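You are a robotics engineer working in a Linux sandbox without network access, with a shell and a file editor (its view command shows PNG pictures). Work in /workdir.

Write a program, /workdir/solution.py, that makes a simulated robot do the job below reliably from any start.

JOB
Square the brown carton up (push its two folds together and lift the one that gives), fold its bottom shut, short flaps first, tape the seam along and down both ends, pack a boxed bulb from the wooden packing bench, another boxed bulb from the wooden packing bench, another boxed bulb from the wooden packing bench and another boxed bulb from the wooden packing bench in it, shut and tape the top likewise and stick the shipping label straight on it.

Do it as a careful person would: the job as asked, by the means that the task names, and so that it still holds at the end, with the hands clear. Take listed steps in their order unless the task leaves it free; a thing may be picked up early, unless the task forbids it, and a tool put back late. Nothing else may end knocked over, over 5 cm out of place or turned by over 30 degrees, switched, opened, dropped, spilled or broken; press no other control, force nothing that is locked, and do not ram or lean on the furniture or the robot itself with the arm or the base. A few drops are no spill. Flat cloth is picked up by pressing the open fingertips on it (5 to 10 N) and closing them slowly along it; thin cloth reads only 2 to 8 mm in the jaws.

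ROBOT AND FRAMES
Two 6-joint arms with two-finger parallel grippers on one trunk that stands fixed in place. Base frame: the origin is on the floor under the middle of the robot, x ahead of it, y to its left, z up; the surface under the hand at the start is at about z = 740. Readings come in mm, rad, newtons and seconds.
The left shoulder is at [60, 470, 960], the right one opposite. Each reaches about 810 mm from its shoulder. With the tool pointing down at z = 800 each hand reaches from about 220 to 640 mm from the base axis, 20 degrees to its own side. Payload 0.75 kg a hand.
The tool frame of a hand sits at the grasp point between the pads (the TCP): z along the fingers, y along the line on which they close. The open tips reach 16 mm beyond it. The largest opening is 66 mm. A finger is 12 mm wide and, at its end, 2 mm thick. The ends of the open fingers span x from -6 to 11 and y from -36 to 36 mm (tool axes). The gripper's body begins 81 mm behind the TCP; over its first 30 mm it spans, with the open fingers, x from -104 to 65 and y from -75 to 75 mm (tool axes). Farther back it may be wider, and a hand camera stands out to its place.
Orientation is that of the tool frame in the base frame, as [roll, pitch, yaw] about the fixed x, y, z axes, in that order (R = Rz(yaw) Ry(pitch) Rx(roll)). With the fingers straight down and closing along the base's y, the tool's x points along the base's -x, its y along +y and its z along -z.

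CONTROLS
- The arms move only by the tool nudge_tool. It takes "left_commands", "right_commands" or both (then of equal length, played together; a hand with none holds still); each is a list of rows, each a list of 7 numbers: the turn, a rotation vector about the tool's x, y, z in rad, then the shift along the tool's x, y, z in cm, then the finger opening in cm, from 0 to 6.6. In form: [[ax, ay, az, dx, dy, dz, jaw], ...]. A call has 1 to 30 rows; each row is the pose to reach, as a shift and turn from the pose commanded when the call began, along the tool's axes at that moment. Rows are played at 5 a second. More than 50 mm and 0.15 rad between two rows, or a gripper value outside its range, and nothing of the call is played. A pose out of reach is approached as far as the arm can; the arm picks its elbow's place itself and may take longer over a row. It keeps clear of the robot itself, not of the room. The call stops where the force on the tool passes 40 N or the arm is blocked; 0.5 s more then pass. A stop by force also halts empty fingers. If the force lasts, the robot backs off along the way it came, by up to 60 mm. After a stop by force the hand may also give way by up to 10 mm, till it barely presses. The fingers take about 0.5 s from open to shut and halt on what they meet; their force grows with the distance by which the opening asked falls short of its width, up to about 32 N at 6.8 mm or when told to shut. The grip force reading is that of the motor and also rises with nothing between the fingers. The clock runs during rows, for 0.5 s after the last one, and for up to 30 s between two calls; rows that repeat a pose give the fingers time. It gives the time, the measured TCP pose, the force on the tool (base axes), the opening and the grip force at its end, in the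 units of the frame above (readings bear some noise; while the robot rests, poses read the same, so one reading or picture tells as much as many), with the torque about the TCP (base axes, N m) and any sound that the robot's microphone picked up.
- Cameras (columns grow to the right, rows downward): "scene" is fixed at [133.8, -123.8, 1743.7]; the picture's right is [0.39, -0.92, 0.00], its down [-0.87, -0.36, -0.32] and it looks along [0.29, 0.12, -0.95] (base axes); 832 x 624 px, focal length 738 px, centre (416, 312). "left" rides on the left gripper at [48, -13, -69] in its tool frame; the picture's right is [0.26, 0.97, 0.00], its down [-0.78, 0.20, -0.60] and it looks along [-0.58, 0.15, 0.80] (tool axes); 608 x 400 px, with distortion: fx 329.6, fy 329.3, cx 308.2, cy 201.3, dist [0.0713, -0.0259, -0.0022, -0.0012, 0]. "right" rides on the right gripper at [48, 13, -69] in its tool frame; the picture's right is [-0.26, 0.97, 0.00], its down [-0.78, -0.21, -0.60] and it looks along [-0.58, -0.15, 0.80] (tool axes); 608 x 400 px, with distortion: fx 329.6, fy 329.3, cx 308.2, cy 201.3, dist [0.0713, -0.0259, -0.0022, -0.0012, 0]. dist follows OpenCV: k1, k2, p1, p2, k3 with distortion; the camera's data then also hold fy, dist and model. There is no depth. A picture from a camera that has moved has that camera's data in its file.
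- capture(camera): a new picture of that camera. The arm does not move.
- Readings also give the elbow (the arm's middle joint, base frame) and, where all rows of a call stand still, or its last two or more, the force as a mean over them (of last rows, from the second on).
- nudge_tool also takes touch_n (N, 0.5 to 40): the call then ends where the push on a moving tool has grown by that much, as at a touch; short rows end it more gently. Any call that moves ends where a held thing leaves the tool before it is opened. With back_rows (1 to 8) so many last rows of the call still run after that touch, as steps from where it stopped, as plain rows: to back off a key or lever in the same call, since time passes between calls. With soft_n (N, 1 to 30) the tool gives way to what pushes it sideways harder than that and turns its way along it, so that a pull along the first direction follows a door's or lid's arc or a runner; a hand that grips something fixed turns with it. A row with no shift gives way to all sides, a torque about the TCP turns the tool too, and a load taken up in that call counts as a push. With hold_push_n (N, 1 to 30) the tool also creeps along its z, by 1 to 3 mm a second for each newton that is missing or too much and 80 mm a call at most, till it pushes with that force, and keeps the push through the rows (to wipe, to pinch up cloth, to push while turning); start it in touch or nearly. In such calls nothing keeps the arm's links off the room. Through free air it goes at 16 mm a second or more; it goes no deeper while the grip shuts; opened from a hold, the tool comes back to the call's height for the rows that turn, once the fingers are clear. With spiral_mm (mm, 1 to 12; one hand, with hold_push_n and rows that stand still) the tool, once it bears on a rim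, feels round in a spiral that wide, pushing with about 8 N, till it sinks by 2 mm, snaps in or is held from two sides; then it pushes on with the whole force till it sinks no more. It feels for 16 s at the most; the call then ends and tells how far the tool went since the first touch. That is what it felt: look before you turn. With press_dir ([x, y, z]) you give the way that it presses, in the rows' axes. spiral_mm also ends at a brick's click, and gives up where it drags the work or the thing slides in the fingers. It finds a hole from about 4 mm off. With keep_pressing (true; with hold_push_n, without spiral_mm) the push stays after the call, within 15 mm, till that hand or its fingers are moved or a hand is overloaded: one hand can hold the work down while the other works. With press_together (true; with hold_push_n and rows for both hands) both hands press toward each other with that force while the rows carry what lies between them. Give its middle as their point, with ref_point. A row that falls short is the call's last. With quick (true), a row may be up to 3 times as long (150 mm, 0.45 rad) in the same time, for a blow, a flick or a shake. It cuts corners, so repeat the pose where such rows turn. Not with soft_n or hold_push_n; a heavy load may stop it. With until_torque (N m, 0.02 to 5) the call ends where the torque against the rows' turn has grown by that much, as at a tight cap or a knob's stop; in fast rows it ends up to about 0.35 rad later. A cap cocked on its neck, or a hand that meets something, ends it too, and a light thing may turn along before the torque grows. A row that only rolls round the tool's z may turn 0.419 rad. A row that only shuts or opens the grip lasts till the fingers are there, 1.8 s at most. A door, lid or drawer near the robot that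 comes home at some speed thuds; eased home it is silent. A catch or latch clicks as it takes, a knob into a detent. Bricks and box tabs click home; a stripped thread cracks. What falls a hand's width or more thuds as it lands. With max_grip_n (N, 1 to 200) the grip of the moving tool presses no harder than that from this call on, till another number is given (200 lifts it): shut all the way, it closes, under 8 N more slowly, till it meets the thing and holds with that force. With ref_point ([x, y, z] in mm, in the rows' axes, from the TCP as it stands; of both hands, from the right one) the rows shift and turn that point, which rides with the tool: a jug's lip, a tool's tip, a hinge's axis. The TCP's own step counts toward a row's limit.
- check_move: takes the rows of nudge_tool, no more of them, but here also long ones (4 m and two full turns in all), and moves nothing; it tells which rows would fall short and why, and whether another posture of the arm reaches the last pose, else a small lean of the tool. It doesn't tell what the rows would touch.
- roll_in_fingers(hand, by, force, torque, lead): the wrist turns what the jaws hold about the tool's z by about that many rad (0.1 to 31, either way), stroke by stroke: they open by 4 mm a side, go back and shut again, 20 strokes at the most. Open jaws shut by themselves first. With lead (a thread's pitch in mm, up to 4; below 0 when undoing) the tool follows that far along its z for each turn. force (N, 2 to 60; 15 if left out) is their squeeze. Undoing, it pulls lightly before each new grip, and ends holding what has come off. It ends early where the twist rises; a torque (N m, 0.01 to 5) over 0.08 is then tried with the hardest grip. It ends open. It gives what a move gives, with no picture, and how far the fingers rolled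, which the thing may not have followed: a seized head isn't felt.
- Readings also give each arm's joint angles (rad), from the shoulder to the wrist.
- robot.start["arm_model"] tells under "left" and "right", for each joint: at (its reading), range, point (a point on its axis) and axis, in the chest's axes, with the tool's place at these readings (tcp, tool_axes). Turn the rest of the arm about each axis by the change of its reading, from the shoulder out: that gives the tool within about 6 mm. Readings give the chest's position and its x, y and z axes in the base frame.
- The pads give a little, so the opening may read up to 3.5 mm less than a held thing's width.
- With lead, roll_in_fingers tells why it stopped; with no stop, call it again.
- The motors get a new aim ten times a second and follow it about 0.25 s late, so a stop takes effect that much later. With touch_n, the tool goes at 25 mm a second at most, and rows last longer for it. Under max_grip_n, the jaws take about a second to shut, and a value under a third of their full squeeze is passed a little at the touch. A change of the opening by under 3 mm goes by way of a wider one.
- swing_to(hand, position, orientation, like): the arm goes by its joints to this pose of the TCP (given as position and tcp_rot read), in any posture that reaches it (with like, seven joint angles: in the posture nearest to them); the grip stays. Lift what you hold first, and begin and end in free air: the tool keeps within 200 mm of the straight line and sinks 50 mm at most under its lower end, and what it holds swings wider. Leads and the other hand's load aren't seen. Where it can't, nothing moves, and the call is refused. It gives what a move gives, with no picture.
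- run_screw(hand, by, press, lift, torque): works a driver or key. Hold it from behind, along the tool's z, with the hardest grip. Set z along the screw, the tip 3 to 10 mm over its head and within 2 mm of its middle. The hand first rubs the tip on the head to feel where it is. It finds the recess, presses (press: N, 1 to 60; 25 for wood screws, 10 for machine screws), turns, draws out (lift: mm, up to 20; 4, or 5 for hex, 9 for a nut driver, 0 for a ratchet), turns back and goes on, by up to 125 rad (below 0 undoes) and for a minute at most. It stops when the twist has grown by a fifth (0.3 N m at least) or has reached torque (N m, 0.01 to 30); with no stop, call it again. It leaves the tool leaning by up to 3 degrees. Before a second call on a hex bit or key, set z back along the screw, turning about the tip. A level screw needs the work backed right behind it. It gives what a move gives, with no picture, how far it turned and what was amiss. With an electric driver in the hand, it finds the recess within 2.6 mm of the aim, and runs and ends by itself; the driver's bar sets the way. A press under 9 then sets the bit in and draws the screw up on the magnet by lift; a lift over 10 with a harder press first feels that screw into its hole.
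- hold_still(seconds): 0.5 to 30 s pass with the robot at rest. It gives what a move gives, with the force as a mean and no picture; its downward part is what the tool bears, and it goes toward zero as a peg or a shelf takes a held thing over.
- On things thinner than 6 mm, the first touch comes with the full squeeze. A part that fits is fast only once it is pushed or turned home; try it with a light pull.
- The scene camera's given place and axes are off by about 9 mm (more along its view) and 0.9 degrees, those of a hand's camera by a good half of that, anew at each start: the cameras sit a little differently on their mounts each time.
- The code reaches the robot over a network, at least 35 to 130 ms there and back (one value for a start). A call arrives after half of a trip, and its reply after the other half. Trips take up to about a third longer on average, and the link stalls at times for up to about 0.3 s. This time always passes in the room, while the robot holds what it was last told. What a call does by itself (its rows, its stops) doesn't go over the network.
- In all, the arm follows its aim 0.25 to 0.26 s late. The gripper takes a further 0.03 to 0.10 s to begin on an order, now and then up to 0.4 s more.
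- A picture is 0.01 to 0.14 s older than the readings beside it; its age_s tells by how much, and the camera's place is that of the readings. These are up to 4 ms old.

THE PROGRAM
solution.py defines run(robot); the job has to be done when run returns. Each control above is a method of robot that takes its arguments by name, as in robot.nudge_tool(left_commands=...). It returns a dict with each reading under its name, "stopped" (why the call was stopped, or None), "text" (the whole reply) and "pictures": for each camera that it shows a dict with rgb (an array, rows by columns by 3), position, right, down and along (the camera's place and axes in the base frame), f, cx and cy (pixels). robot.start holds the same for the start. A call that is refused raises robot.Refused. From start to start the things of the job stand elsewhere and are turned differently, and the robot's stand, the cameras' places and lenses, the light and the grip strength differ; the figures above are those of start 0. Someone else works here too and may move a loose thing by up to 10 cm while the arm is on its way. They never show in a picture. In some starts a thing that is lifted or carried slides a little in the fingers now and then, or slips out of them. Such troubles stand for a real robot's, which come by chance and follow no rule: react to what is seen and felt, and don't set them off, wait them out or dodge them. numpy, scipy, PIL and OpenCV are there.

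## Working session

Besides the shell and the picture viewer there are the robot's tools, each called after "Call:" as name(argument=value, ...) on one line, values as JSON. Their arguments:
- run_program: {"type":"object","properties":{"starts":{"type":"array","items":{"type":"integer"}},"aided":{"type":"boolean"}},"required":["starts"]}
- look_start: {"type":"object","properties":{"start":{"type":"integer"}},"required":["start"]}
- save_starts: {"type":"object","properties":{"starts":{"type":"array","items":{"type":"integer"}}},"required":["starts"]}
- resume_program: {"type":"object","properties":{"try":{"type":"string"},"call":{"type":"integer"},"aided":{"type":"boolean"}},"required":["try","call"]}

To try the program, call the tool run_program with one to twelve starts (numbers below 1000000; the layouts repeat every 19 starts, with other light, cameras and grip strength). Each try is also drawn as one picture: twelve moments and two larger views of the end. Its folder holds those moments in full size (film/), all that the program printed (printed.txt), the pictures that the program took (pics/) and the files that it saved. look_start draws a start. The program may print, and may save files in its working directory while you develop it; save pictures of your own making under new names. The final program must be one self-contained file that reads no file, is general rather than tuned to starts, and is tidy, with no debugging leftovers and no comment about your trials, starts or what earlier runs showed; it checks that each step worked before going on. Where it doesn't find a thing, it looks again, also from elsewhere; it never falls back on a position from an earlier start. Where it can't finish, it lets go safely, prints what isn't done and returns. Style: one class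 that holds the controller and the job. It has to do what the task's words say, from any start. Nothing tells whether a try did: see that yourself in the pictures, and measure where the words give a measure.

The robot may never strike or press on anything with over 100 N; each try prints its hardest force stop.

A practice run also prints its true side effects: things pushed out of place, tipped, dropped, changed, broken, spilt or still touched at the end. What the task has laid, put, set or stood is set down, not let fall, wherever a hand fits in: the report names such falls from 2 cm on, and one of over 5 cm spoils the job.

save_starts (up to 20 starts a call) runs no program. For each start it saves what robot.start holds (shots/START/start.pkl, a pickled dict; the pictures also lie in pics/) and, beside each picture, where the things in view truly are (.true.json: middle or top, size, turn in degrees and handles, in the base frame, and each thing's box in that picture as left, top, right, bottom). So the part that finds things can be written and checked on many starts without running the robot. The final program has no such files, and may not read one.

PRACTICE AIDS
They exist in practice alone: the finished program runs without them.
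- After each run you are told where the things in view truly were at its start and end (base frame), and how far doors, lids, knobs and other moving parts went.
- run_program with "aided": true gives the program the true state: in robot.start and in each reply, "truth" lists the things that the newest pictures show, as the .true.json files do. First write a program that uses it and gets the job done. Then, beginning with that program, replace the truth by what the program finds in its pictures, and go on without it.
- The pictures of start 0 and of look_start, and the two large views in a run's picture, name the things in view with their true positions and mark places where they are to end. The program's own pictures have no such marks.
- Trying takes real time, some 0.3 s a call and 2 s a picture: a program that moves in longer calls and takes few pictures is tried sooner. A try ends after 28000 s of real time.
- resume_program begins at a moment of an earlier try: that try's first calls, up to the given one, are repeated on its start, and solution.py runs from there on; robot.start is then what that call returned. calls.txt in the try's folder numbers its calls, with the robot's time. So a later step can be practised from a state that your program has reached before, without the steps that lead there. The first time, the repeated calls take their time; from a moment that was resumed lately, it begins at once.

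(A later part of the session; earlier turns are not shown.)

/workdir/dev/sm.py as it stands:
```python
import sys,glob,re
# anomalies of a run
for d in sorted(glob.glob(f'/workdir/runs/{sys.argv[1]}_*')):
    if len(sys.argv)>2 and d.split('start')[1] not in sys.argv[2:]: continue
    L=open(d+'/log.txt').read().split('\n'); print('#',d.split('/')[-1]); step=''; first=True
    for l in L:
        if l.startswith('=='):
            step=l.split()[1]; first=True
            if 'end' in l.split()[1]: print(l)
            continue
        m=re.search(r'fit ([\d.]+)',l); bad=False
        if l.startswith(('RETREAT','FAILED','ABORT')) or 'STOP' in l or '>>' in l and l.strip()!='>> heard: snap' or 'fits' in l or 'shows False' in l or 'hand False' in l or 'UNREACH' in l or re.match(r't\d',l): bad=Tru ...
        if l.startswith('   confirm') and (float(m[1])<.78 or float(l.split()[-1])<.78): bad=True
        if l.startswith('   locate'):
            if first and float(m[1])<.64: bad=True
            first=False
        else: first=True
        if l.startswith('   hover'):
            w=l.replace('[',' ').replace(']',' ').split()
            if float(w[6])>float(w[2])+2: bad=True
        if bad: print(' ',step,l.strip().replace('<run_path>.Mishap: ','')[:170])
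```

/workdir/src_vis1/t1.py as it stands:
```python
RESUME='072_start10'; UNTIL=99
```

```bash
cd /workdir; sed -i "s/if 'confirm' in l and/if l.startswith('   confirm') and/; s/if 'locate' in l:/if l.startswith('   locate'):/; s/if 'hover' in l:/if l.startswith('   hover'):/" dev/sm.py; python3 dev/sm.py 076 3 6 9 | cut -c1-130 | awk '!s[substr($0,1,30)]++'; for k in 1 9; do echo "# $k"; sed -n '/^== 10/,/RETREAT/p' runs/076_start$k/log.txt | grep -v "locate\|hover" | cut -c1-150; done; grep -h "bench" runs/076*/log.txt | cut -c1-60
```

```text
# 076_start3
  0 fits [99 99 99 96 97 96 96]
  3 confirm bulb_ (353 121 -180) d [10.6 10.1] 3.4 fit 0.31 52 tint 0.21
  3 RETREAT it is not where it was ['pick_bulb:925', 'confirm:1631', 'confirm:789']
  10 confirm gun_s (696 -605 -11) d [-0.   0.2] -0.0 fit 0.66 47 tint 1.0
  10 RETREAT the tape gun hangs askew in the fingers ['tape:1326', 'settle_gun:1230']
  10 confirm gun_s (705 -562 2) d [-0.1 -0. ] 0.2 fit 0.71 75 tint 1.0
  10 ABORT SystemError('too many retreats')
# 076_start6
  0 fits [54 96 99 94 96 95 96]
  5 t209.9 drag_blank:1013 r [379 -272 770] e[-10 -31 7] F[3 3 3] j65.9
  5 STOP stopped in row 3 (right hand): the force on the tool passed its limit at 40 N (the readings are from after the stop); the
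  5 RETREAT the arm was stopped ['bring:1437', 'drag_blank:1013', 'move:1655', 'move:563', 'follow:560', 'play:1588', 'play:536']
  6 hover likeliest:1639 5 [-8 12] far 15 [88 -52]
  6 RETREAT the carton is not where it was ['roll_carton:1098', 'carry:1068', 'unmoved:1635', 'unmoved:796']
  6 hover likeliest:1639 4 [-8 20] far 18 [120 -36]
  6 ABORT SystemError('too many retreats')
# 076_start9
  0 fits [97 98 99 96 97 96 98]
  10 >> heard: thud
  10 locate carton (327 -290 25) z 876 d [-71 -70] [0 0 90 90 90 90] fit 0.4 1092
  10 locate carton (327 -292 25) z 876 d [-70 -71] [0 0 90 90 90 90] fit 0.42 1077
  10 RETREAT it is not to be seen ['see_carton:1441', 'find_carton:825', 'find:1623', 'find:813']
  10 UNREACHABLE left 1 2 [316 7 1121] [ 0.07 -0.19 -0.98] wrist 606.0
  10 locate carton (401 -253 25) z 876 d [4 -32] [0 0 90 90 90 90] fit 0.41 1344
  10 UNREACHABLE left 1 2 [315 6 1122] [ 0.08 -0.19 -0.98] wrist 607.0
  10 FAILED tape the bottom
# 1
== 10 tape the bottom 453.6
   T: bbf=50 carton[333 -272 876]y-45t90 fbf=50 ftf=1
   gun (725 -602 29) (728 -605 29)
   confirm gun_s (726 -604 29) d [ 0.3 -1.8] -0.2 fit 0.71 65 tint 1.0
   grip right 21.6
   gun in hand True 0.85 hang 56.8 at [-219.8   34.   -12.6]
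     true [56.5  0.3 -0.5] [-220.4   35.7  -13. ] roller err [-1.2 -3.   0.3]
   T: bbf=90 carton[330 -270 879]y-45t90 fbf=90 lbf=90 rbf=90
   feel [ 1.1 -3.3  2.2] along -219.8 true roller [4 -136 3] hang,pry [58 -6]
   feel [1.8 0.1 2.5] along -219.8 true roller [5 -134 3] hang,pry [58 -7]
   T: carton[332 -271 876]y-45t90
   feel [-2.7 -7.   5.1] along -219.8 true roller [-4 -61 69] hang,pry [57 -3]
   feel [-2.8 -1.3 -1.8] along -227.6 true roller [-3 -50 68] hang,pry [57 -3]
   feel [ -3.9  11.7 -10.1] along -227.2 true roller [-2 150 55] hang,pry [57 0]
   feel [ -6.9   9.1 -14.2] along -219.4 true roller [-5 145 45] hang,pry [57 0]
   feel [ -6.6   7.8 -14.7] along -211.6 true roller [-5 140 37] hang,pry [57 0]
   T: carton[348 -284 876]y-42t90
   feel [1.8 1.4 4.6] along -203.8 true roller [0 119 27] hang,pry [56 6]
   >> heard: snap
   T: carton[301 -323 742]y-75t0 ltf=-1 rtf=1
   T: ftf=4
RETREAT <run_path>.Mishap: it is not to be seen ['see_carton:1441', 'find_carton:825', 'find:1623', 'find:813']
# 9
== 10 tape the bottom 427.3
   T: bbf=50 carton[328 -273 876]y-44t90 fbf=50 ftf=1
   gun (745 -597 8) (739 -602 8)
   confirm gun_s (745 -596 8) d [0.3 0.9] -0.4 fit 0.93 89 tint 1.0
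   grip right 21.7
   T: btf=0
   gun in hand True 0.89 hang 59.1 at [-220.3   34.   -12.1]
     true [58.6  0.   0.3] [-220.2   28.6  -18.8] roller err [-7.4  5.4  4.7]
   T: bbf=90 carton[326 -271 878]y-44t90 fbf=90 lbf=90 rbf=90
   feel [ 1.6 -0.4  2.9] along -220.3 true roller [-6 -131 5] hang,pry [60 -6]
   T: carton[328 -273 876]y-44t90
   feel [-4.6 -7.1  3.7] along -220.3 true roller [-15 -54 68] hang,pry [59 -2]
   feel [-4.   0.2 -2. ] along -226.4 true roller [-14 -46 69] hang,pry [59 -2]
   feel [ -8.    9.3 -12.5] along -225.7 true roller [-16 148 56] hang,pry [60 0]
   feel [ -6.7   7.8 -13.1] along -217.9 true roller [-15 142 48] hang,pry [60 0]
   feel [ -7.2   8.8 -13.8] along -210.1 true roller [-16 139 41] hang,pry [60 0]
   T: carton[355 -292 876]y-39t90
   feel [ 0.2 -7.8  4.3] along -202.3 true roller [-9 113 27] hang,pry [59 7]
   T: carton[357 -293 876]y-39t90
   feel [ 1.  -2.7  2.6] along -202.3 true roller [-10 116 26] hang,pry [59 6]
   T: carton[360 -294 876]y-38t90
   feel [ 1.1 -1.8  2.7] along -202.3 true roller [-10 118 26] hang,pry [59 6]
   >> heard: snap
   >> heard: thud
   T: btf=1 carton[275 -316 742]y-65t0 ltf=0 rtf=1
   T: ftf=3
RETREAT <run_path>.Mishap: it is not to be seen ['see_carton:1441', 'find_carton:825', 'find:1623', 'find:813']
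  bench 204 391 blank (388 -218 -0) label (572 116 -0) (307 
  bench 249 340 blank (444 -307 2) label (636 75 18) (328 89
  bench 260 439 blank (442 -171 -0) label (628 163 -0) (363 
  bench 194 340 blank (433 -304 10) label (631 103 23) (498 
  bench 258 389 blank (391 -274 -9) label (609 144 25) (471 
  bench 257 437 blank (424 -180 -8) label (662 185 13) (337 
  bench 249 230 blank (377 -278 6) label (627 72 -6) (359 16
  bench 257 389 blank (426 -183 12) label (591 142 1) (350 1
```

```bash
cd /workdir; ls runs/076_start14/film runs/076_start16/film runs/076_start1/film runs/076_start9/film runs/076_start17/film runs/076_start0/film| tr '\n' ' '; cat dev/m.py | head -20
```

```text
runs/076_start0/film: 00_0s.png 01_35s.png 02_58s.png 03_92s.png 04_151s.png 05_188s.png 06_247s.png 07_295s.png 08_345s.png 09_403s.png 10_429s.png 11_442s.png  runs/076_start1/film: 00_0s.png 01_48s.png 02_136s.png 03_218s.png 04_314s.png 05_427s.png 06_546s.png 07_586s.png 08_632s.png 09_690s.png 10_753s.png 11_779s.png  runs/076_start14/film: 00_0s.png 01_22s.png 02_46s.png 03_78s.png 04_99s.png 05_141s.png 06_165s.png 07_208s.png 08_250s.png 09_300s.png 10_342s.png 11_399s.png  runs/076_start16/film: 00_0s.png 01_23s.png 02_48s.png 03_73s.png 04_98s.png 05_140s.png 06_180s.png 07_225s.png 08_254s.png 09_299s.png 10_347s.png 11_385s.png  runs/076_start17/film: 00_0s.png 01_46s.png 02_134s.png 03_212s.png 04_290s.png 05_399s.png 06_542s.png 07_586s.png 08_605s.png 09_665s.png 10_723s.png 11_748s.png  runs/076_start9/film: 00_0s.png 01_47s.png 02_137s.png 03_213s.png 04_341s.png 05_451s.png 06_549s.png 07_560s.png 08_641s.png 09_677s.png 10_731s.png 11_749s.png #!/usr/bin/env python3
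import sys,glob,os
from PIL import Image, ImageDraw
# m.py run cols scale crop|- ids... (ids: number, 'all', 'scene', 'left', 'right', or a file name in the run)
run,cols,sc,crop=sys.argv[1],int(sys.argv[2]),float(sys.argv[3]),sys.argv[4]
d=sorted(glob.glob(f'/workdir/runs/{run}_*'))[0] if run!='last' else sorted(glob.glob('/workdir/runs/*'))[-1]
if os.path.exists('/tmp/m.png'): os.remove('/tmp/m.png')
fs=[]
for i in sys.argv[5:]:
    if i.isdigit(): fs+=glob.glob(f'{d}/pics/{int(i):03d}_*.png')
    elif i=='all': fs+=sorted(glob.glob(f'{d}/pics/*.png'))
    elif i in('scene','left','right'): fs+=sorted(glob.glob(f'{d}/pics/*{i}.png'))
    else: fs+=sorted(glob.glob(f'{d}/{i}'))
ims=[]
for f in fs:
    im=Image.open(f).convert('RGB')
    if f.endswith(('_left.png','_right.png')): im=im.rotate(180)
    elif crop!='-': im=im.crop(tuple(int(x) for x in crop.split(',')))
    im=im.resize((int(im.width*sc),int(im.height*sc)),Image.LANCZOS)
    ImageDraw.Draw(im).text((3,3),f.split('/')[-1],fill=(255,255,0)); ims.append(im)
```

```bash
cd /workdir/src; wc -l *.py; cat b.sh t1.py; ls ../runs | tail -12
```

```text
  246 a_head.py
  203 a_shapes.py
  136 b_ctrl.py
  296 c_see.py
  294 d_job.py
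  155 f_tape.py
   50 g_label.py
  130 g_main.py
  181 h.py
    1 t1.py
   19 t2.py
    5 t3.py
   18 t4.py
    4 z_run.py
 1738 total
#!/bin/bash
cd /workdir/src; cat a_head.py $(ls a_[i-z]*.py 2>/dev/null) b_ctrl.py $(ls c_*.py 2>/dev/null) d_job.py f_tape.py $(ls g_*.py 2>/dev/null) h.py "$@" > ../solution.py; python3 -m py_compile ../solution.py
RESUME=None; UNTIL=99; MAXRETREAT=4
072_start10
073_start10
074_start10
075_start10
076_start0
076_start1
076_start14
076_start16
076_start17
076_start3
076_start6
076_start9
```

```bash
cd /workdir/src; cat a_head.py b_ctrl.py
```

```text
"""Set up a folding carton with two arms, pack four boxed bulbs, tape it and label it.

Lengths are in mm, forces in N. Poses are 4 x 4 matrices in the base frame. Joint angles are
in rad, other angles in degrees.
"""
from functools import partial
from itertools import product
from types import SimpleNamespace

import cv2
import numpy as np
from scipy.spatial.transform import Rotation

X, Y, Z = np.eye(3)
HANDS = ("left", "right")
CAMERAS = (*HANDS, "scene")
SIDE = {"left": 1, "right": -1}

# The arms: links, joint ranges, and how the soft joints give way.
LINKS = np.array([[0, 0, 0], [59.55, 0, 300], [0, 0, 200], [0, 0, 100], [0, 0, 104.7], [0, 0, 95]])
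JOINT_LOW = np.array([-3.054, -1.815, 0.035, -3.054, -1.832, -3.054])
JOINT_HIGH = np.array([3.054, 1.221, 3.106, 3.054, 2.199, 3.054])
STIFFNESS = np.array([68, 265, 200, 36, 65, 12.0])  # N m / rad
FRICTION = np.array([3, 11, 7.5, 4, 4, 3]) / 1000  # rad by which a joint trails its aim
SAG = np.array([0, 15, 12, 80, 25, 0]) / 1000  # rad for each m of gravity's lever
FINGERTIP = 16
OPEN = 66

# Where the hand cameras sit on the tools; the pictures' data give the same.
CAMERA_AT = np.array([48, -13, -69])
CAMERA_AXES = np.array([[0.26, 0.97, 0], [-0.78, 0.2, -0.6], [-0.58, 0.15, 0.8]])

# Joint angles from which each hand's camera surveys the bench.
SURVEY = np.array([[0.65, 0.04, 1.67, -0.03, 1.64, -0.39], [0.56, -0.39, 2.42, 0.28, 0.53, -1.62],
                   [1.2, 0.39, 1.55, -0.88, 1.05, -1.8], [1.0, 0.78, 0.78, 0.0, 1.55, -0.59],
                   [1.07, 0.65, 0.73, 0.08, 1.92, 0.25], [0.67, 0.07, 2.22, 1.67, 0.94, -0.08],
                   [-0.14, 0.39, 1.84, 0.82, 1.88, -0.92], [-0.2, -0.06, 2.27, 1.49, 1.03, 2.05]])

# How far off things may be (mm and rad): six joints and a mount, one picture, a thing on the bench.
ERROR_SPREAD = {hand: np.array([0.02, 0.008, 0.008, 0.06, 0.008, 0.02, 3, 3, 7, 0.007, 0.007, 0.007]) for hand in HANDS}
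ERROR_SPREAD["scene"] = np.array([0, 0, 0, 0, 0, 0, 6, 6, 14, 0.012, 0.012, 0.012])
POSE_SLACK = np.array([1, 1, 1, 0.0035, 0.0035, 0.0035])
FLAT = (40, 40, 0, 0, 0, 0.3)
KNOWN = (4, 4, 0, 0, 0, 0.06)
EDGE_NOISE = 2.5  # pixels
CLEAR_EDGE = 0.04  # change of brightness for each pixel
DIRECTIONS = 12
WHITE, BROWN, RED, DARK = range(DIRECTIONS, DIRECTIONS + 4)

# The things. A carton's frame lies in the middle of its walls: y along the seam, z up.
BENCH = 740
HALF = np.array([80, 120, 56])
FLAP = 80
CARD = 3.5
BULB = np.array([44, 24, 24])
GUN_WEIGHT = 3.7
GUN_MASS_CENTRE = np.array([-105, 50, 0])  # from the roller: x to the nose, y to the roll's side
ROLLER_RADIUS = 11.5
GUN_HANG = 68
HANDLE_PLAY = 6.3  # how far a push on the roller turns the handle in the fingers
TOP = 58  # the shut flaps' outer face
GIVE = 1.5  # how far they sink under the roller
FLOOR = -50  # the inner face of the shut bottom
TAPE_LEG = 55
FEEDER = 75
LABEL = np.array([57, 38])
LABEL_ACROSS = 35
LABEL_PINCH = 12
LABEL_PITCH = 28

TRIES = 4

# Forces.
SQUEEZE = 8
WALL_PRESS = 6
TOP_PRESS = 8


class Mishap(Exception):
    """A step did not go as it should."""


def unit(v):
    return np.asarray(v, float) / np.linalg.norm(v)


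def sin(degrees):
    return np.sin(np.radians(degrees))


def cos(degrees):
    return np.cos(np.radians(degrees))


def from_rotvec(v):
    return cv2.Rodrigues(np.asarray(v, float))[0]


def to_rotvec(R):
    return Rotation.from_matrix(R).as_rotvec()


def turn(axis, degrees):
    return from_rotvec(unit(axis) * np.radians(degrees))


def aim(z, x):
    """The rotation with this z axis and its x axis as near to x as can be."""
    z = unit(z)
    x = unit(x - z * (x @ z))
    return np.column_stack([x, np.cross(z, x), z])


DOWN = aim(-Z, -X)


def pose(p=(0, 0, 0), R=np.eye(3)):
    T = np.eye(4)
    T[:3, :3], T[:3, 3] = R, p
    return T


def flat(x, y, z, yaw):
    return pose([x, y, z], turn(Z, yaw))


def yaw_of(T):
    return np.degrees(np.arctan2(-T[0, 1], T[1, 1]))


def wrap(angle, period=360):
    return (angle + period / 2) % period - period / 2


def inverse(T):
    return pose(-T[:3, :3].T @ T[:3, 3], T[:3, :3].T)


def place(T, points):
    return np.asarray(points, float) @ T[:3, :3].T + T[:3, 3]


def shifted(T, by):
    return pose(T[:3, 3] + by, T[:3, :3])


def apart(A, B):
    """Distance and angle (rad) between two poses."""
    return np.linalg.norm(A[:3, 3] - B[:3, 3]), np.linalg.norm(to_rotvec(A[:3, :3].T @ B[:3, :3]))


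def gap_between(A, B):
    """The shift and turn, in A's axes, that take A to B."""
    D = inverse(A) @ B
    return np.r_[D[:3, 3], to_rotvec(D[:3, :3])]


def blend(A, B, t):
    R = A[:3, :3] @ from_rotvec(to_rotvec(A[:3, :3].T @ B[:3, :3]) * t)
    return pose(A[:3, 3] + (B[:3, 3] - A[:3, 3]) * t, R)


def tips_at(point, R):
    """The tool pose that has the middle of the fingertips at this point."""
    return pose(np.asarray(point, float) - FINGERTIP * R[:, 2], R)


def goal(T, force=(0, 0, 0), jaw=None, point=None):
    """A tool pose, the force that the tool exerts there (at point, else the TCP), and the jaw."""
    lever = np.zeros(3) if point is None else (point - T[:3, 3]) / 1000
    return T, np.r_[force, np.cross(lever, force)], jaw


def forward(hand, q):
    """The tool pose at these joint angles, and each joint's place and axis."""
    roll = -SIDE[hand] * Z
    T = pose([60, 470 * SIDE[hand], 960])
    points, axes = [], []
    for angle, axis, link in zip(q, (roll, Y, Y, roll, Y, roll), LINKS):
        points.append(T[:3, 3])
        axes.append(T[:3, :3] @ axis)
        R = from_rotvec(axis * angle)
        T = T @ pose(R @ link, R)
    return T, np.array(points), np.array(axes)


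def solve(hand, T, margin=0.0):
    """The joint angles for a tool pose, with the wrist bent forward; None if out of reach."""
    side = SIDE[hand]
    wrist = T[:3, 3] - LINKS[4:, 2].sum() * T[:3, 2] - [60, 470 * side, 960]
    upper, fore, crank = np.linalg.norm(LINKS[1]), 300, np.arctan2(LINKS[1, 0], LINKS[1, 2])
    bend = (wrist @ wrist - upper ** 2 - fore ** 2) / (2 * upper * fore)
    if abs(bend) > 1:
        return None
    bend, heading = np.arccos(bend), np.arctan2(wrist[1], wrist[0])
    lift = np.arctan2(np.hypot(*wrist[:2]), wrist[2]) - crank
    lift -= np.arctan2(fore * np.sin(bend), upper + fore * np.cos(bend))
    M = (from_rotvec(Z * heading) @ from_rotvec(Y * (lift + bend + crank))).T @ T[:3, :3]
    q = np.array([-side * heading, lift, bend + crank, -side * np.arctan2(M[1, 2], M[0, 2]),
                  np.arccos(np.clip(M[2, 2], -1, 1)), -side * np.arctan2(M[2, 1], -M[2, 0])])
    fits = (q > JOINT_LOW + margin).all() and (q < JOINT_HIGH - margin).all()
    return q if fits and bend > 2 * margin and q[4] > margin else None


def camera_on(hand):
    """The pose of a hand's camera in its tool frame."""
    mirror = np.array([1, SIDE[hand], 1])
    return pose(CAMERA_AT * mirror, aim(CAMERA_AXES[2] * mirror, CAMERA_AXES[0] * mirror * SIDE[hand]))


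def viewpoint(hand, eye, target):
    """A tool pose in reach that puts the camera at eye, looking at target, as level as can be."""
    level = aim(target - eye, np.cross(Z, target - eye))
    for roll in sorted(range(-180, 180, 15), key=abs):
        T = pose(eye, level @ turn(Z, roll)) @ inverse(camera_on(hand))
        if solve(hand, T, 0.1) is not None:
            return T
    raise Mishap("a viewpoint is out of reach")


def hand_outline(jaw):
    """Points on the fingers, the rail, the mount and the camera of a hand, in its tool frame."""
    fingers = [[x, side * (jaw / 2 + 2 + min(0.42 * back, 25)), FINGERTIP - back]
               for back in range(0, 97, 12) for side in (1, -1) for x in (-6, min(6 + 0.34 * back, 30))]
    rail = product((-35, 35), range(-75, 76, 30), (-81, -105))
    return np.array([*fingers, *rail, *product((-104, -70, 65), (-28, 28), (-95, -135)), [65, 0, -69]])


def clearance(points, boxes):
    """How far these points stay from boxes, each a pose and its half size."""
    gaps = np.vstack([np.abs(place(inverse(T), points)) - half for T, half in boxes])
    return (np.linalg.norm(np.maximum(gaps, 0), axis=1) + np.minimum(gaps.max(1), 0)).min()


def bulb_grasp(lean, back):
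    """The tool's pose in a bulb's frame: leaning along the bulb, and back from its middle that way."""
    return pose([-back, 0, BULB[2] - 7], aim(X * sin(lean) - Z * cos(lean), X))


def gun_grasp(hang, along=0, below=0):
    """The tool's pose in the gun's frame when the nose hangs down from the fingers by this angle.

    along and below tell how far the fingers have crept over the handle.
    """
    return pose([-218 + along, 34, -11 - below], turn(Y, -hang) @ aim(-Z, X)) @ pose(-9 * Z)


class Packer:
    """The controller of both arms and the job."""

    def __init__(self, robot):
        self.robot = robot
        self.reply = robot.start
        self.error = {c: np.zeros(12) for c in CAMERAS}  # true minus read: six joints, then the mount
        self.on_tool = {}  # where the readings put each hand's camera
        self.fingers = {}  # the pixels that a hand's open fingers cover
        self.slack = {h: np.zeros(6) for h in HANDS}  # the side from which friction holds each joint
        self.load = {h: None for h in HANDS}  # weight and centre of what a hand carries
        self.jaw = {h: OPEN for h in HANDS}
        self.sent, self.target, self.angles = {}, {}, {}
        self.heard = []
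        self.again = False  # whether the step in hand has gone wrong before
        self.folds = None  # the carton's shear and flaps; None while it is a flat blank
        self.doubts = []  # the states that the carton may still be in, if it was not seen since
        self.taken_from = None  # where the left hand took the bulb that it holds
        for camera in HANDS:
            self.on_tool[camera] = inverse(self.read_pose(camera)) @ given_pose(robot.start["pictures"][camera])

    # ------------------------------------------------------------------ the arms

    def read_pose(self, hand):
        R = Rotation.from_euler("xyz", self.reply[hand + "_tcp_rot"]).as_matrix()
        return pose(self.reply[hand + "_position"], R)

    def read_angles(self, hand):
        q = solve(hand, self.read_pose(hand))
        return np.delete(self.reply[hand + "_joint angles"], 2) if q is None else q

    def tool(self, hand):
        """Where the tool truly is."""
        return forward(hand, self.read_angles(hand) + self.error[hand][:6])[0]

    def aimed(self, hand):
        return self.target[hand][0]

    def opening(self, hand):
        return self.reply[hand + "_opening"]

    def synchronise(self, hand):
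        """Command the pose in which the arm stands, so that the commanded pose is known again."""
        q = self.read_angles(hand) + self.error[hand][:6]
        self.angles[hand], self.slack[hand] = q, np.zeros(6)
        self.target[hand] = goal(forward(hand, q)[0])
        self.sent[hand] = T = self.command(hand, q, np.zeros(6))
        self.reply = self.robot.swing_to(
            hand=hand, position=T[:3, 3].tolist(), like=list(self.reply[hand + "_joint angles"]),
            orientation=Rotation.from_matrix(T[:3, :3]).as_euler("xyz").tolist())

    def command(self, hand, q, wrench):
        """The pose to command so that the soft joints come to q and the tool exerts the wrench."""
        T, points, axes = forward(hand, q)
        if self.load[hand] is not None:
            weight, centre = self.load[hand]
            wrench = wrench + goal(T, weight * Z, point=place(T, centre))[1]
        torque = np.cross(axes, T[:3, 3] - points) @ wrench[:3] / 1000 + axes @ wrench[3:]
        lever = np.zeros(6)
        for mass, joints in ((points[2], 2), (points[4], 4), (place(T, -100 * Z), 6)):
            lever[:joints] += (np.cross(mass - points, -Z) * axes).sum(1)[:joints] / 1000
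        self.slack[hand] = np.clip(self.slack[hand] + (q - self.angles[hand]) / 0.004, -1, 1)
        self.angles[hand] = q
        lead = torque / STIFFNESS + FRICTION * self.slack[hand] - SAG * lever
        return forward(hand, q - self.error[hand][:6] + lead)[0]

    def play(self, steps, **options):
        """Play steps, each a goal for every moving hand, five a second."""
        hands = list(steps[0])
        angles = [{h: solve(h, step[h][0]) for h in hands} for step in steps]
        if any(q is None for step in angles for q in step.values()):
            raise Mishap("a pose is out of reach")
        rows, last = [], self.sent
        for step, q in zip(steps, angles):
            poses = {h: self.command(h, q[h], step[h][1]) for h in hands}
            self.target.update(step)
            self.jaw.update({h: step[h][2] for h in hands if step[h][2] is not None})
            count = int(max(max(np.divide(apart(last[h], poses[h]), (48, 0.145))) for h in hands)) + 1
            rows += [{h: (blend(last[h], poses[h], (k + 1) / count), self.jaw[h]) for h in hands}
                     for k in range(count)]
            last = poses
        for first in range(0, len(rows), 30):
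            if not self.send(rows[first:first + 30], options):
                for hand in hands:
                    self.synchronise(hand)
                raise Mishap("the arm was stopped")

    def send(self, rows, options):
        commands = {}
        for hand in rows[0]:
            steps = [(inverse(self.sent[hand]) @ row[hand][0], row[hand][1]) for row in rows]
            commands[hand + "_commands"] = [
                np.r_[to_rotvec(D[:3, :3]), D[:3, 3] / 10, jaw / 10].tolist() for D, jaw in steps]
            self.sent[hand] = rows[-1][hand][0]
        self.reply = self.robot.nudge_tool(**commands, **options)
        self.heard += [line for line in self.reply["text"].splitlines() if "heard: " in line]
        return not self.reply["stopped"] and "hand out of reach" not in self.reply["text"]

    def follow(self, waypoints, speed=170, spin=0.55, **options):
        """Go in straight lines through waypoints, each a pose or goal for every moving hand."""
        steps, last = [], self.target
        for waypoint in waypoints:
            goals = {h: g if isinstance(g, tuple) else goal(g) for h, g in waypoint.items()}
            seconds = max(max(*np.divide(apart(last[h][0], g[0]), (speed, spin)),
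                              np.linalg.norm(g[1][:3] - last[h][1][:3]) / 15) for h, g in goals.items())
            count = max(1, int(np.ceil(seconds * 5)))
            steps += [{h: (blend(last[h][0], T, t), last[h][1] + (wrench - last[h][1]) * t, jaw)
                       for h, (T, wrench, jaw) in goals.items()} for t in np.arange(1, count + 1) / count]
            last = goals
        return self.play(steps, **options)

    def move(self, hand, *goals, **options):
        return self.follow([{hand: g} for g in goals], **options)

    def together(self, *makers, **options):
        """Move both hands; each maker gives the next goal of a hand."""
        return self.follow([{h: make(h) for h in HANDS} for make in makers], **options)

    def swing(self, poses, jaw=None, pace=1):
        """Take hands to their poses joint by joint, through free air."""
        ends = {h: solve(h, T) for h, T in poses.items()}
        if any(q is None for q in ends.values()):
            raise Mishap("a pose is out of reach")
        count = max(2, int(max(np.abs(q - self.angles[h]).max() for h, q in ends.items()) / 0.15))
        return self.follow([{h: goal(forward(h, self.angles[h] + (q - self.angles[h]) * t)[0], jaw=jaw)
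                             for h, q in ends.items()} for t in np.arange(1, count + 1) / count],
                           speed=230 * pace, spin=0.7 * pace)

    def grip(self, hand, jaw, force=200):
        self.play([{hand: (*self.target[hand][:2], jaw)}] * 3, max_grip_n=force)
        return self.opening(hand)

    def wait(self, seconds):
        self.reply = self.robot.hold_still(seconds=seconds)
```

```bash
cd /workdir/src; cat d_job.py
```

```text
    # ------------------------------------------------------------------ places on the bench

    def park(self, *hands):
        self.swing({h: pose([300, 420 * SIDE[h], 1000], DOWN) for h in hands or HANDS})

    def work_spot(self, height):
        """Where both hands reach all round the carton."""
        return flat(max(378, self.near_edge + 128), 15, BENCH + height, 0)

    def station(self, height):
        """Where the gun can reach down both ends of the carton."""
        return flat(0.55 * self.near_edge + 247, -215, BENCH + height, 46)

    # ------------------------------------------------------------------ the bulbs

    def around_bulb(self, index):
        """What a hand has to keep clear of at a bulb: the other bulbs, and the feeder with its label."""
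        feeder = self.label @ pose([8, 0, -38]), [66, 60, 38]
        return [feeder] + [(bulb, BULB) for k, bulb in self.bulbs.items() if k != index]

    def plan_bulb_grasp(self, index, leans):
        """The plainest way in reach to take a bulb: the tool's pose, its hold, and the jaw.

        A hand that is twisted or tilted a little against the bulb turns it into line as it shuts.
        """
        ways = []
        hands = [(61, 0, 0), *product([OPEN], (0, 12, -12), (0, 14, -14))]
        for (lean, back), end, (jaw, twist, tilt) in product(leans, (0, 180), hands):
            hold = bulb_grasp(lean, back)
            grasp = self.bulbs[index] @ pose(hold[2, 3] * Z, turn(Z, end + twist) @ turn(X, tilt))
            grasp = grasp @ shifted(hold, -hold[2, 3] * Z)
            angles = [solve("left", shifted(grasp, up * Z), 0.08) for up in (0, 75)]
            if all(q is not None and q[4] > 0.25 for q in angles):
                room = clearance(place(grasp, hand_outline(jaw)), self.around_bulb(index))
                cost = lean + 2 * abs(twist) + 2 * abs(tilt) + 5 * grasp[:2, 0].sum() - 6 * min(room, 9) - jaw
                ways.append((cost, grasp, hold, jaw))
        if not ways:
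            raise Mishap("a bulb is out of reach")
        return min(ways, key=lambda way: way[0])[1:]

    def pick_bulb(self, index, leans):
        grasp, hold, jaw = self.plan_bulb_grasp(index, leans)
        self.swing({"left": shifted(grasp, 75 * Z)}, OPEN)
        seen = self.confirm(thing(bulb_shape, self.bulbs[index], KNOWN), "left")
        grasp, self.bulbs[index] = seen @ inverse(self.bulbs[index]) @ grasp, seen
        self.move("left", goal(shifted(grasp, 45 * Z), jaw=jaw), grasp, speed=90)
        self.grip("left", 0, 8)
        self.check_bulb()
        self.taken_from = grasp
        self.move("left", shifted(grasp, 75 * Z), speed=120)
        return hold

    def check_bulb(self):
        if not 42 < self.opening("left") < 56:
            raise Mishap("the bulb is not in the fingers")

    def release_bulb(self, jaw):
        self.check_bulb()
        if self.tool("left")[2, 3] > self.aimed("left")[2, 3] + 14:
            raise Mishap("something is under the bulb")
        self.grip("left", jaw)
        self.taken_from = None

    def set_down(self, grasp):
        self.swing({"left": shifted(grasp, 75 * Z)})
        self.move("left", shifted(grasp, 12 * Z), speed=120)
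        self.move("left", grasp, speed=30)
        self.release_bulb(62)
        self.move("left", shifted(grasp, 75 * Z))

    def set_aside(self, index):
        """Move a bulb to a row at the bench's left end, out of the carton's way."""
        if self.again:
            self.look_for_bulbs()
        room = list(product(range(-52, 53, 26), range(-42, 43, 21), [0]))
        slots = [flat(max(275, self.near_edge + 36) + 73 * k, min(380, self.left_end - 52), BENCH + BULB[2], 90)
                 for k in range(4)]
        free = [slot for slot in slots if clearance(place(slot, room), self.around_bulb(index)) > 0]
        if not free:
            raise Mishap("there is no room for a bulb")
        hold = self.pick_bulb(index, [(lean, back) for lean in range(0, 36, 7) for back in (lean / 2, 22)])
        self.set_down(free[0] @ pose(R=turn(Z, 180)) @ hold)
        self.bulbs[index] = free[0]

    def pack_bulb(self, index, end, side):
        """Set a bulb down in one quarter of the carton, the hand tilted to stay between the flaps."""
        if self.again:
            self.look_for_bulbs()
        tilt = 15
        hold = self.pick_bulb(index, [(20 if end < 0 else 0, 8)])
        rest = FLOOR + BULB[2] * (cos(tilt) + sin(tilt))

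        def inside(y, z, lean=0):
            R = turn(X, -lean) @ turn(Y, -side * tilt) @ turn(Z, end * 90)
            return self.carton @ pose([side * 32, y, z], R) @ hold

        way = [inside(50, 195, 15), inside(end * 54, 85), inside(end * 54, rest + 12)]
        self.move("left", shifted(self.aimed("left"), 150 * Z))
        self.swing({"left": way[0]})
        self.unmoved()
        self.move("left", *way[1:], speed=80)
        self.move("left", inside(end * 54, rest - 1), speed=30)
        self.release_bulb(OPEN)
        del self.bulbs[index]
        self.move("left", *way[::-1], speed=100)
        self.move("left", shifted(way[0], 150 * Y))

    # ------------------------------------------------------------------ squaring the carton up

    def on_fold(self, hand, blank, gap=0, force=0, up=0):
        """The goal of a hand whose shut fingertips stand on the bench against its fold of the blank."""
        side = SIDE[hand]
        lean = 42 if hand == "left" else -12
        R = aim([0, -sin(lean), -cos(lean)], -X)
        push = [0, -side * force, -1.5 * (gap == up == 0)]
        return goal(blank @ tips_at([0, side * (2 * HALF[0] + 43 + gap), 1 + up], R), blank[:3, :3] @ push, 0)

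    def blank_spot(self):
        """Where both hands reach the folds of the blank."""
        return flat(max(385, self.near_edge + 140), min(-110, self.left_end - 470), BENCH, 0)

    def drag_blank(self):
        """Slide the blank into the clear under the right hand's fingertips."""
        def pressing(blank, up=0, force=0):
            return goal(blank @ tips_at([0, 0, 2 * CARD + up], DOWN), -force * Z, OPEN)

        self.swing({"right": pressing(self.blank, 70)[0]}, OPEN)
        self.unmoved()
        self.move("right", pressing(self.blank, 14), speed=100)
        self.move("right", pressing(self.blank), pressing(self.blank, force=8), speed=30)
        self.blank = self.blank_spot()
        self.move("right", pressing(self.blank, force=8), speed=60, spin=0.2)
        self.move("right", pressing(self.blank), pressing(self.blank, 70), speed=80)

    def square(self):
        """Take the blank between its folds, set it straight, and raise it to a tube."""
        lying, blank = self.blank, self.blank_spot()

        def folds(blank, gap=0, force=0, up=0):
            return lambda h: self.on_fold(h, blank, gap, force, up)

        def raised(angle, force):
            """The right hand's goal at the fold that swings up about the lower layer's crease."""
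            R = turn(Y, -np.interp(angle, [30, 85], [0, 28])) @ turn(X, np.interp(angle, [20, 85], [12, -18])) @ DOWN
            fold = np.array([0, -40 - 160 * cos(angle), 7 + 160 * sin(angle)])
            return goal(blank @ pose(fold - R @ [0, 7, 4], R), force, 0)

        def across(angle):
            force = np.interp(angle, [0, 12, 40, 90], [18, 18, 10, 8])
            force = force * unit([0, 240 + 160 * cos(angle), -160 * sin(angle)])
            return {"left": self.on_fold("left", blank, force=force[1]), "right": raised(angle, force - Z)}

        self.swing({h: folds(lying, 16, up=90)(h)[0] for h in HANDS}, 0)
        self.unmoved()
        self.together(folds(lying, 16, up=12), speed=100)
        self.together(folds(lying, 14), folds(lying), folds(lying, force=6), speed=25)
        self.together(folds(blank, force=6), speed=60, spin=0.15)
        self.together(folds(blank, force=17))
        self.doubts = [thing(blank_shape, blank)]
        self.carton, self.folds = blank @ pose([0, 80, HALF[0] + 2], turn(Y, -90)), np.array([4.0, 0, 0, 0, 0, 0])
        self.follow([across(angle) for angle in (3, 6, 10, 15)], speed=20)
        self.follow([across(angle) for angle in range(20, 91, 10)], speed=45)
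        self.follow([{"left": self.on_fold("left", blank), "right": raised(92, [0, 4, -10])}])
        self.move("left", self.on_fold("left", blank, 30, up=10), self.on_fold("left", blank, 100, up=130), speed=90)
        self.move("right", *[raised(angle, [0, 3, np.interp(angle, [90, 130], [-10, -6])])
                             for angle in range(100, 131, 10)], speed=50)
        self.wait(3)
        self.move("right", *[raised(angle, [0, 0, -2]) for angle in range(120, 69, -10)], speed=60)
        self.move("right", shifted(self.aimed("right"), [0, -60, 50]))

    # ------------------------------------------------------------------ moving the carton

    def on_end_wall(self, hand, carton, hold, gap=0, force=0):
        """The goal of a hand whose open fingertips press on its end wall of the carton."""
        spot, lean, pitch, camera = hold
        out = SIDE[hand] * Y
        R = aim(-out * cos(pitch) - lean * sin(pitch), camera * lean)
        point = spot + out * (HALF[1] + CARD / 2 + 6 * sin(pitch) + gap)
        return goal(carton @ tips_at(point, R), carton[:3, :3] @ -out * force, OPEN)

    def carry(self, path, hold):
        """Clamp the carton between the hands by its end walls and take it along a path of poses."""
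        def hands(carton, gap=0, force=0, up=0):
            return lambda h: self.on_end_wall(h, shifted(carton, up * Z), hold, gap, force)

        self.swing({h: hands(path[0], 35, up=70)(h)[0] for h in HANDS}, jaw=OPEN)
        self.unmoved()
        self.together(hands(path[0], 20))
        self.together(hands(path[0], 2), hands(path[0], 0, SQUEEZE), speed=40)
        self.carton = path[-1]
        self.together(*[hands(carton, 0, SQUEEZE) for carton in path[1:-1]], speed=100, spin=0.45)
        self.together(hands(path[-1], 0, SQUEEZE, -2), hands(path[-1], 0, 0, -1), hands(path[-1], 15), speed=30)
        self.together(hands(path[-1], 20), hands(path[-1], 35, up=70))

    def shift_carton(self, to):
        start = self.carton
        path = [shifted(blend(start, to, t), 14 * Z) for t in np.linspace(0, 1, 5)]
        self.carry([start, *path, to], (32 * Z, Z, 62, -1))

    def roll_carton(self, below, above):
        """Give the carton a quarter turn away from the robot, in the air, to the work spot.

        below and above tell how far it extends from its middle along its own z.
        """
        start = self.carton
        corners = np.array([[x, 0, z] for x in (-HALF[0] - 2, HALF[0] + 2) for z in (-below, above)])
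        level = flat(0, 0, 0, yaw_of(start))[:3, :3].T @ start[:3, :3]
        end = self.work_spot(0) @ pose(R=turn(Y, 90) @ level)

        def standing(t, clearance):
            carton = blend(start, end, t)
            return shifted(carton, (BENCH + clearance - place(carton, corners)[:, 2].min()) * Z)

        # An untaped tube would shear shut unless both fingertips of a hand lie across its wall.
        spot, lean, pitch = (25 * Z, -X, 20) if below == above else (21 * unit(Z - X), unit(Z - X), 45)
        path = [start, *[standing(t, 18) for t in np.linspace(0, 1, 10)], standing(1, 0)]
        self.carry(path, (level.T @ spot, level.T @ lean, pitch, 1))

    # ------------------------------------------------------------------ the flaps

    def at_rim(self, hand, tip, far, roll=0, pitch=25, push=(0, 0, 0), jaw=OPEN):
        """The goal with one fingertip at tip (x, outward, above the short flaps' crease).

        The other finger lies on the carton's far (1) or near (-1) side of it, or rolled over it.
        """
        along = np.array([0, -SIDE[hand] * cos(pitch), -sin(pitch)])
        Q = turn(along, far * SIDE[hand] * roll)
        middle = np.array([tip[0], SIDE[hand] * tip[1], tip[2] + HALF[2] - 4]) + Q @ X * far * jaw / 2
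        return goal(self.carton @ tips_at(middle, Q @ aim(along, Z)), self.carton[:3, :3] @ push, jaw)

    def crease_flap(self, far):
        """Hold both short flaps down with one finger each and wrap a long flap over with the others."""
        def both(tip, roll=0, down=0, jaw=OPEN):
            return {h: self.at_rim(h, tip, far, roll, push=(0, 0, -down), jaw=jaw) for h in HANDS}

        def folding(angle):
            r = np.interp(angle, [30, 110], [62, 38])
            tip = far * 48, HALF[1] - r * sin(angle) + 4 * cos(angle), r * cos(angle) + 3 * sin(angle)
            return both(tip, down=np.interp(angle, [60, 110], [0, 4]))

        def wrapping(roll, jaw=OPEN):
            return both((far * (42 - roll / 5), 82, 8 * sin(roll) - 10), roll, 4, jaw)

        self.swing({h: g[0] for h, g in both((far * 48, 185, 85)).items()}, OPEN)
        self.unmoved()
        if far < 0:
            self.follow([both((far * 48, 145, 55))])
            self.follow([folding(angle) for angle in range(0, 111, 10)], speed=60)
        else:
            self.follow([both((far * 48, 170, 55)), both((far * 48, 82, 30)), both((far * 46, 82, -8), down=4)], speed=80)
        self.follow([wrapping(25), wrapping(50)], spin=0.5)
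        self.play([wrapping(min(54 + 4.2 * k, 92), 61 - 5 * (k // 2)) for k in range(18)], max_grip_n=12)
        self.wait(5)
        self.play([wrapping(92, jaw) for jaw in np.repeat((30, 42, 54, OPEN), 2)], max_grip_n=200)
        self.follow([both((far * 22, 86, 24), 92), both((far * 22, 175, 36), 92), both((far * 22, 190, 70), 45)], speed=100)
        self.folds[[2 + (far > 0), 4, 5]] = 36, 75, 75

    def press_flaps(self):
        """Press both long flaps flat for a while, so that they stay well over."""
        def pressing(hand, angle):
            far, r = -SIDE[hand], np.interp(angle, [30, 90], [62, 50])
            tip = far * (82 - r * sin(angle) + 3 * cos(angle)), 4, 4 + r * cos(angle) + 2 * sin(angle)
            force = np.interp(angle, [30, 60, 80, 90], [0, 5, 6, 10])
            return self.at_rim(hand, tip, far, pitch=45, push=-force * np.array([far * cos(angle), 0, sin(angle)]))

        def over(x, y):
            return lambda h: self.at_rim(h, (-SIDE[h] * x, y, 110), -SIDE[h], pitch=45)

        self.swing({h: over(75, 150)(h)[0] for h in HANDS}, OPEN)
        self.unmoved()
        self.together(over(75, 4), lambda h: pressing(h, 10))
        self.follow([{h: pressing(h, angle) for h in HANDS} for angle in range(20, 91, 10)], speed=50)
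        self.wait(5)
        self.together(lambda h: pressing(h, 60), over(55, 10), over(55, 150), speed=120)
        self.folds[2:4] = 50

    def spread_flaps(self):
        """Bend the long flaps outward, so that the hand fits in between them."""
        def inside(x, z, out=0, force=0):
            def make(hand):
                side = SIDE[hand]
                R = aim([0, -side * cos(50), -sin(50)], -Z)
                return goal(self.carton @ tips_at([side * x, side * out, z], R), self.carton[:3, 0] * side * force, 0)
            return make

        self.swing({h: inside(55, 175, 120)(h)[0] for h in HANDS}, 0)
        self.unmoved()
        self.together(inside(55, 165), inside(55, 120))
        self.together(*[inside(HALF[0] + 62 * sin(angle) - 5 * cos(angle), HALF[2] + 62 * cos(angle) + 3 * sin(angle),
                               force=angle / 30) for angle in range(0, 56, 11)], speed=50)
        self.wait(3)
        self.together(inside(95, 122), inside(70, 170), inside(60, 180, 120), speed=100)
        self.folds[2:4] = -20
```

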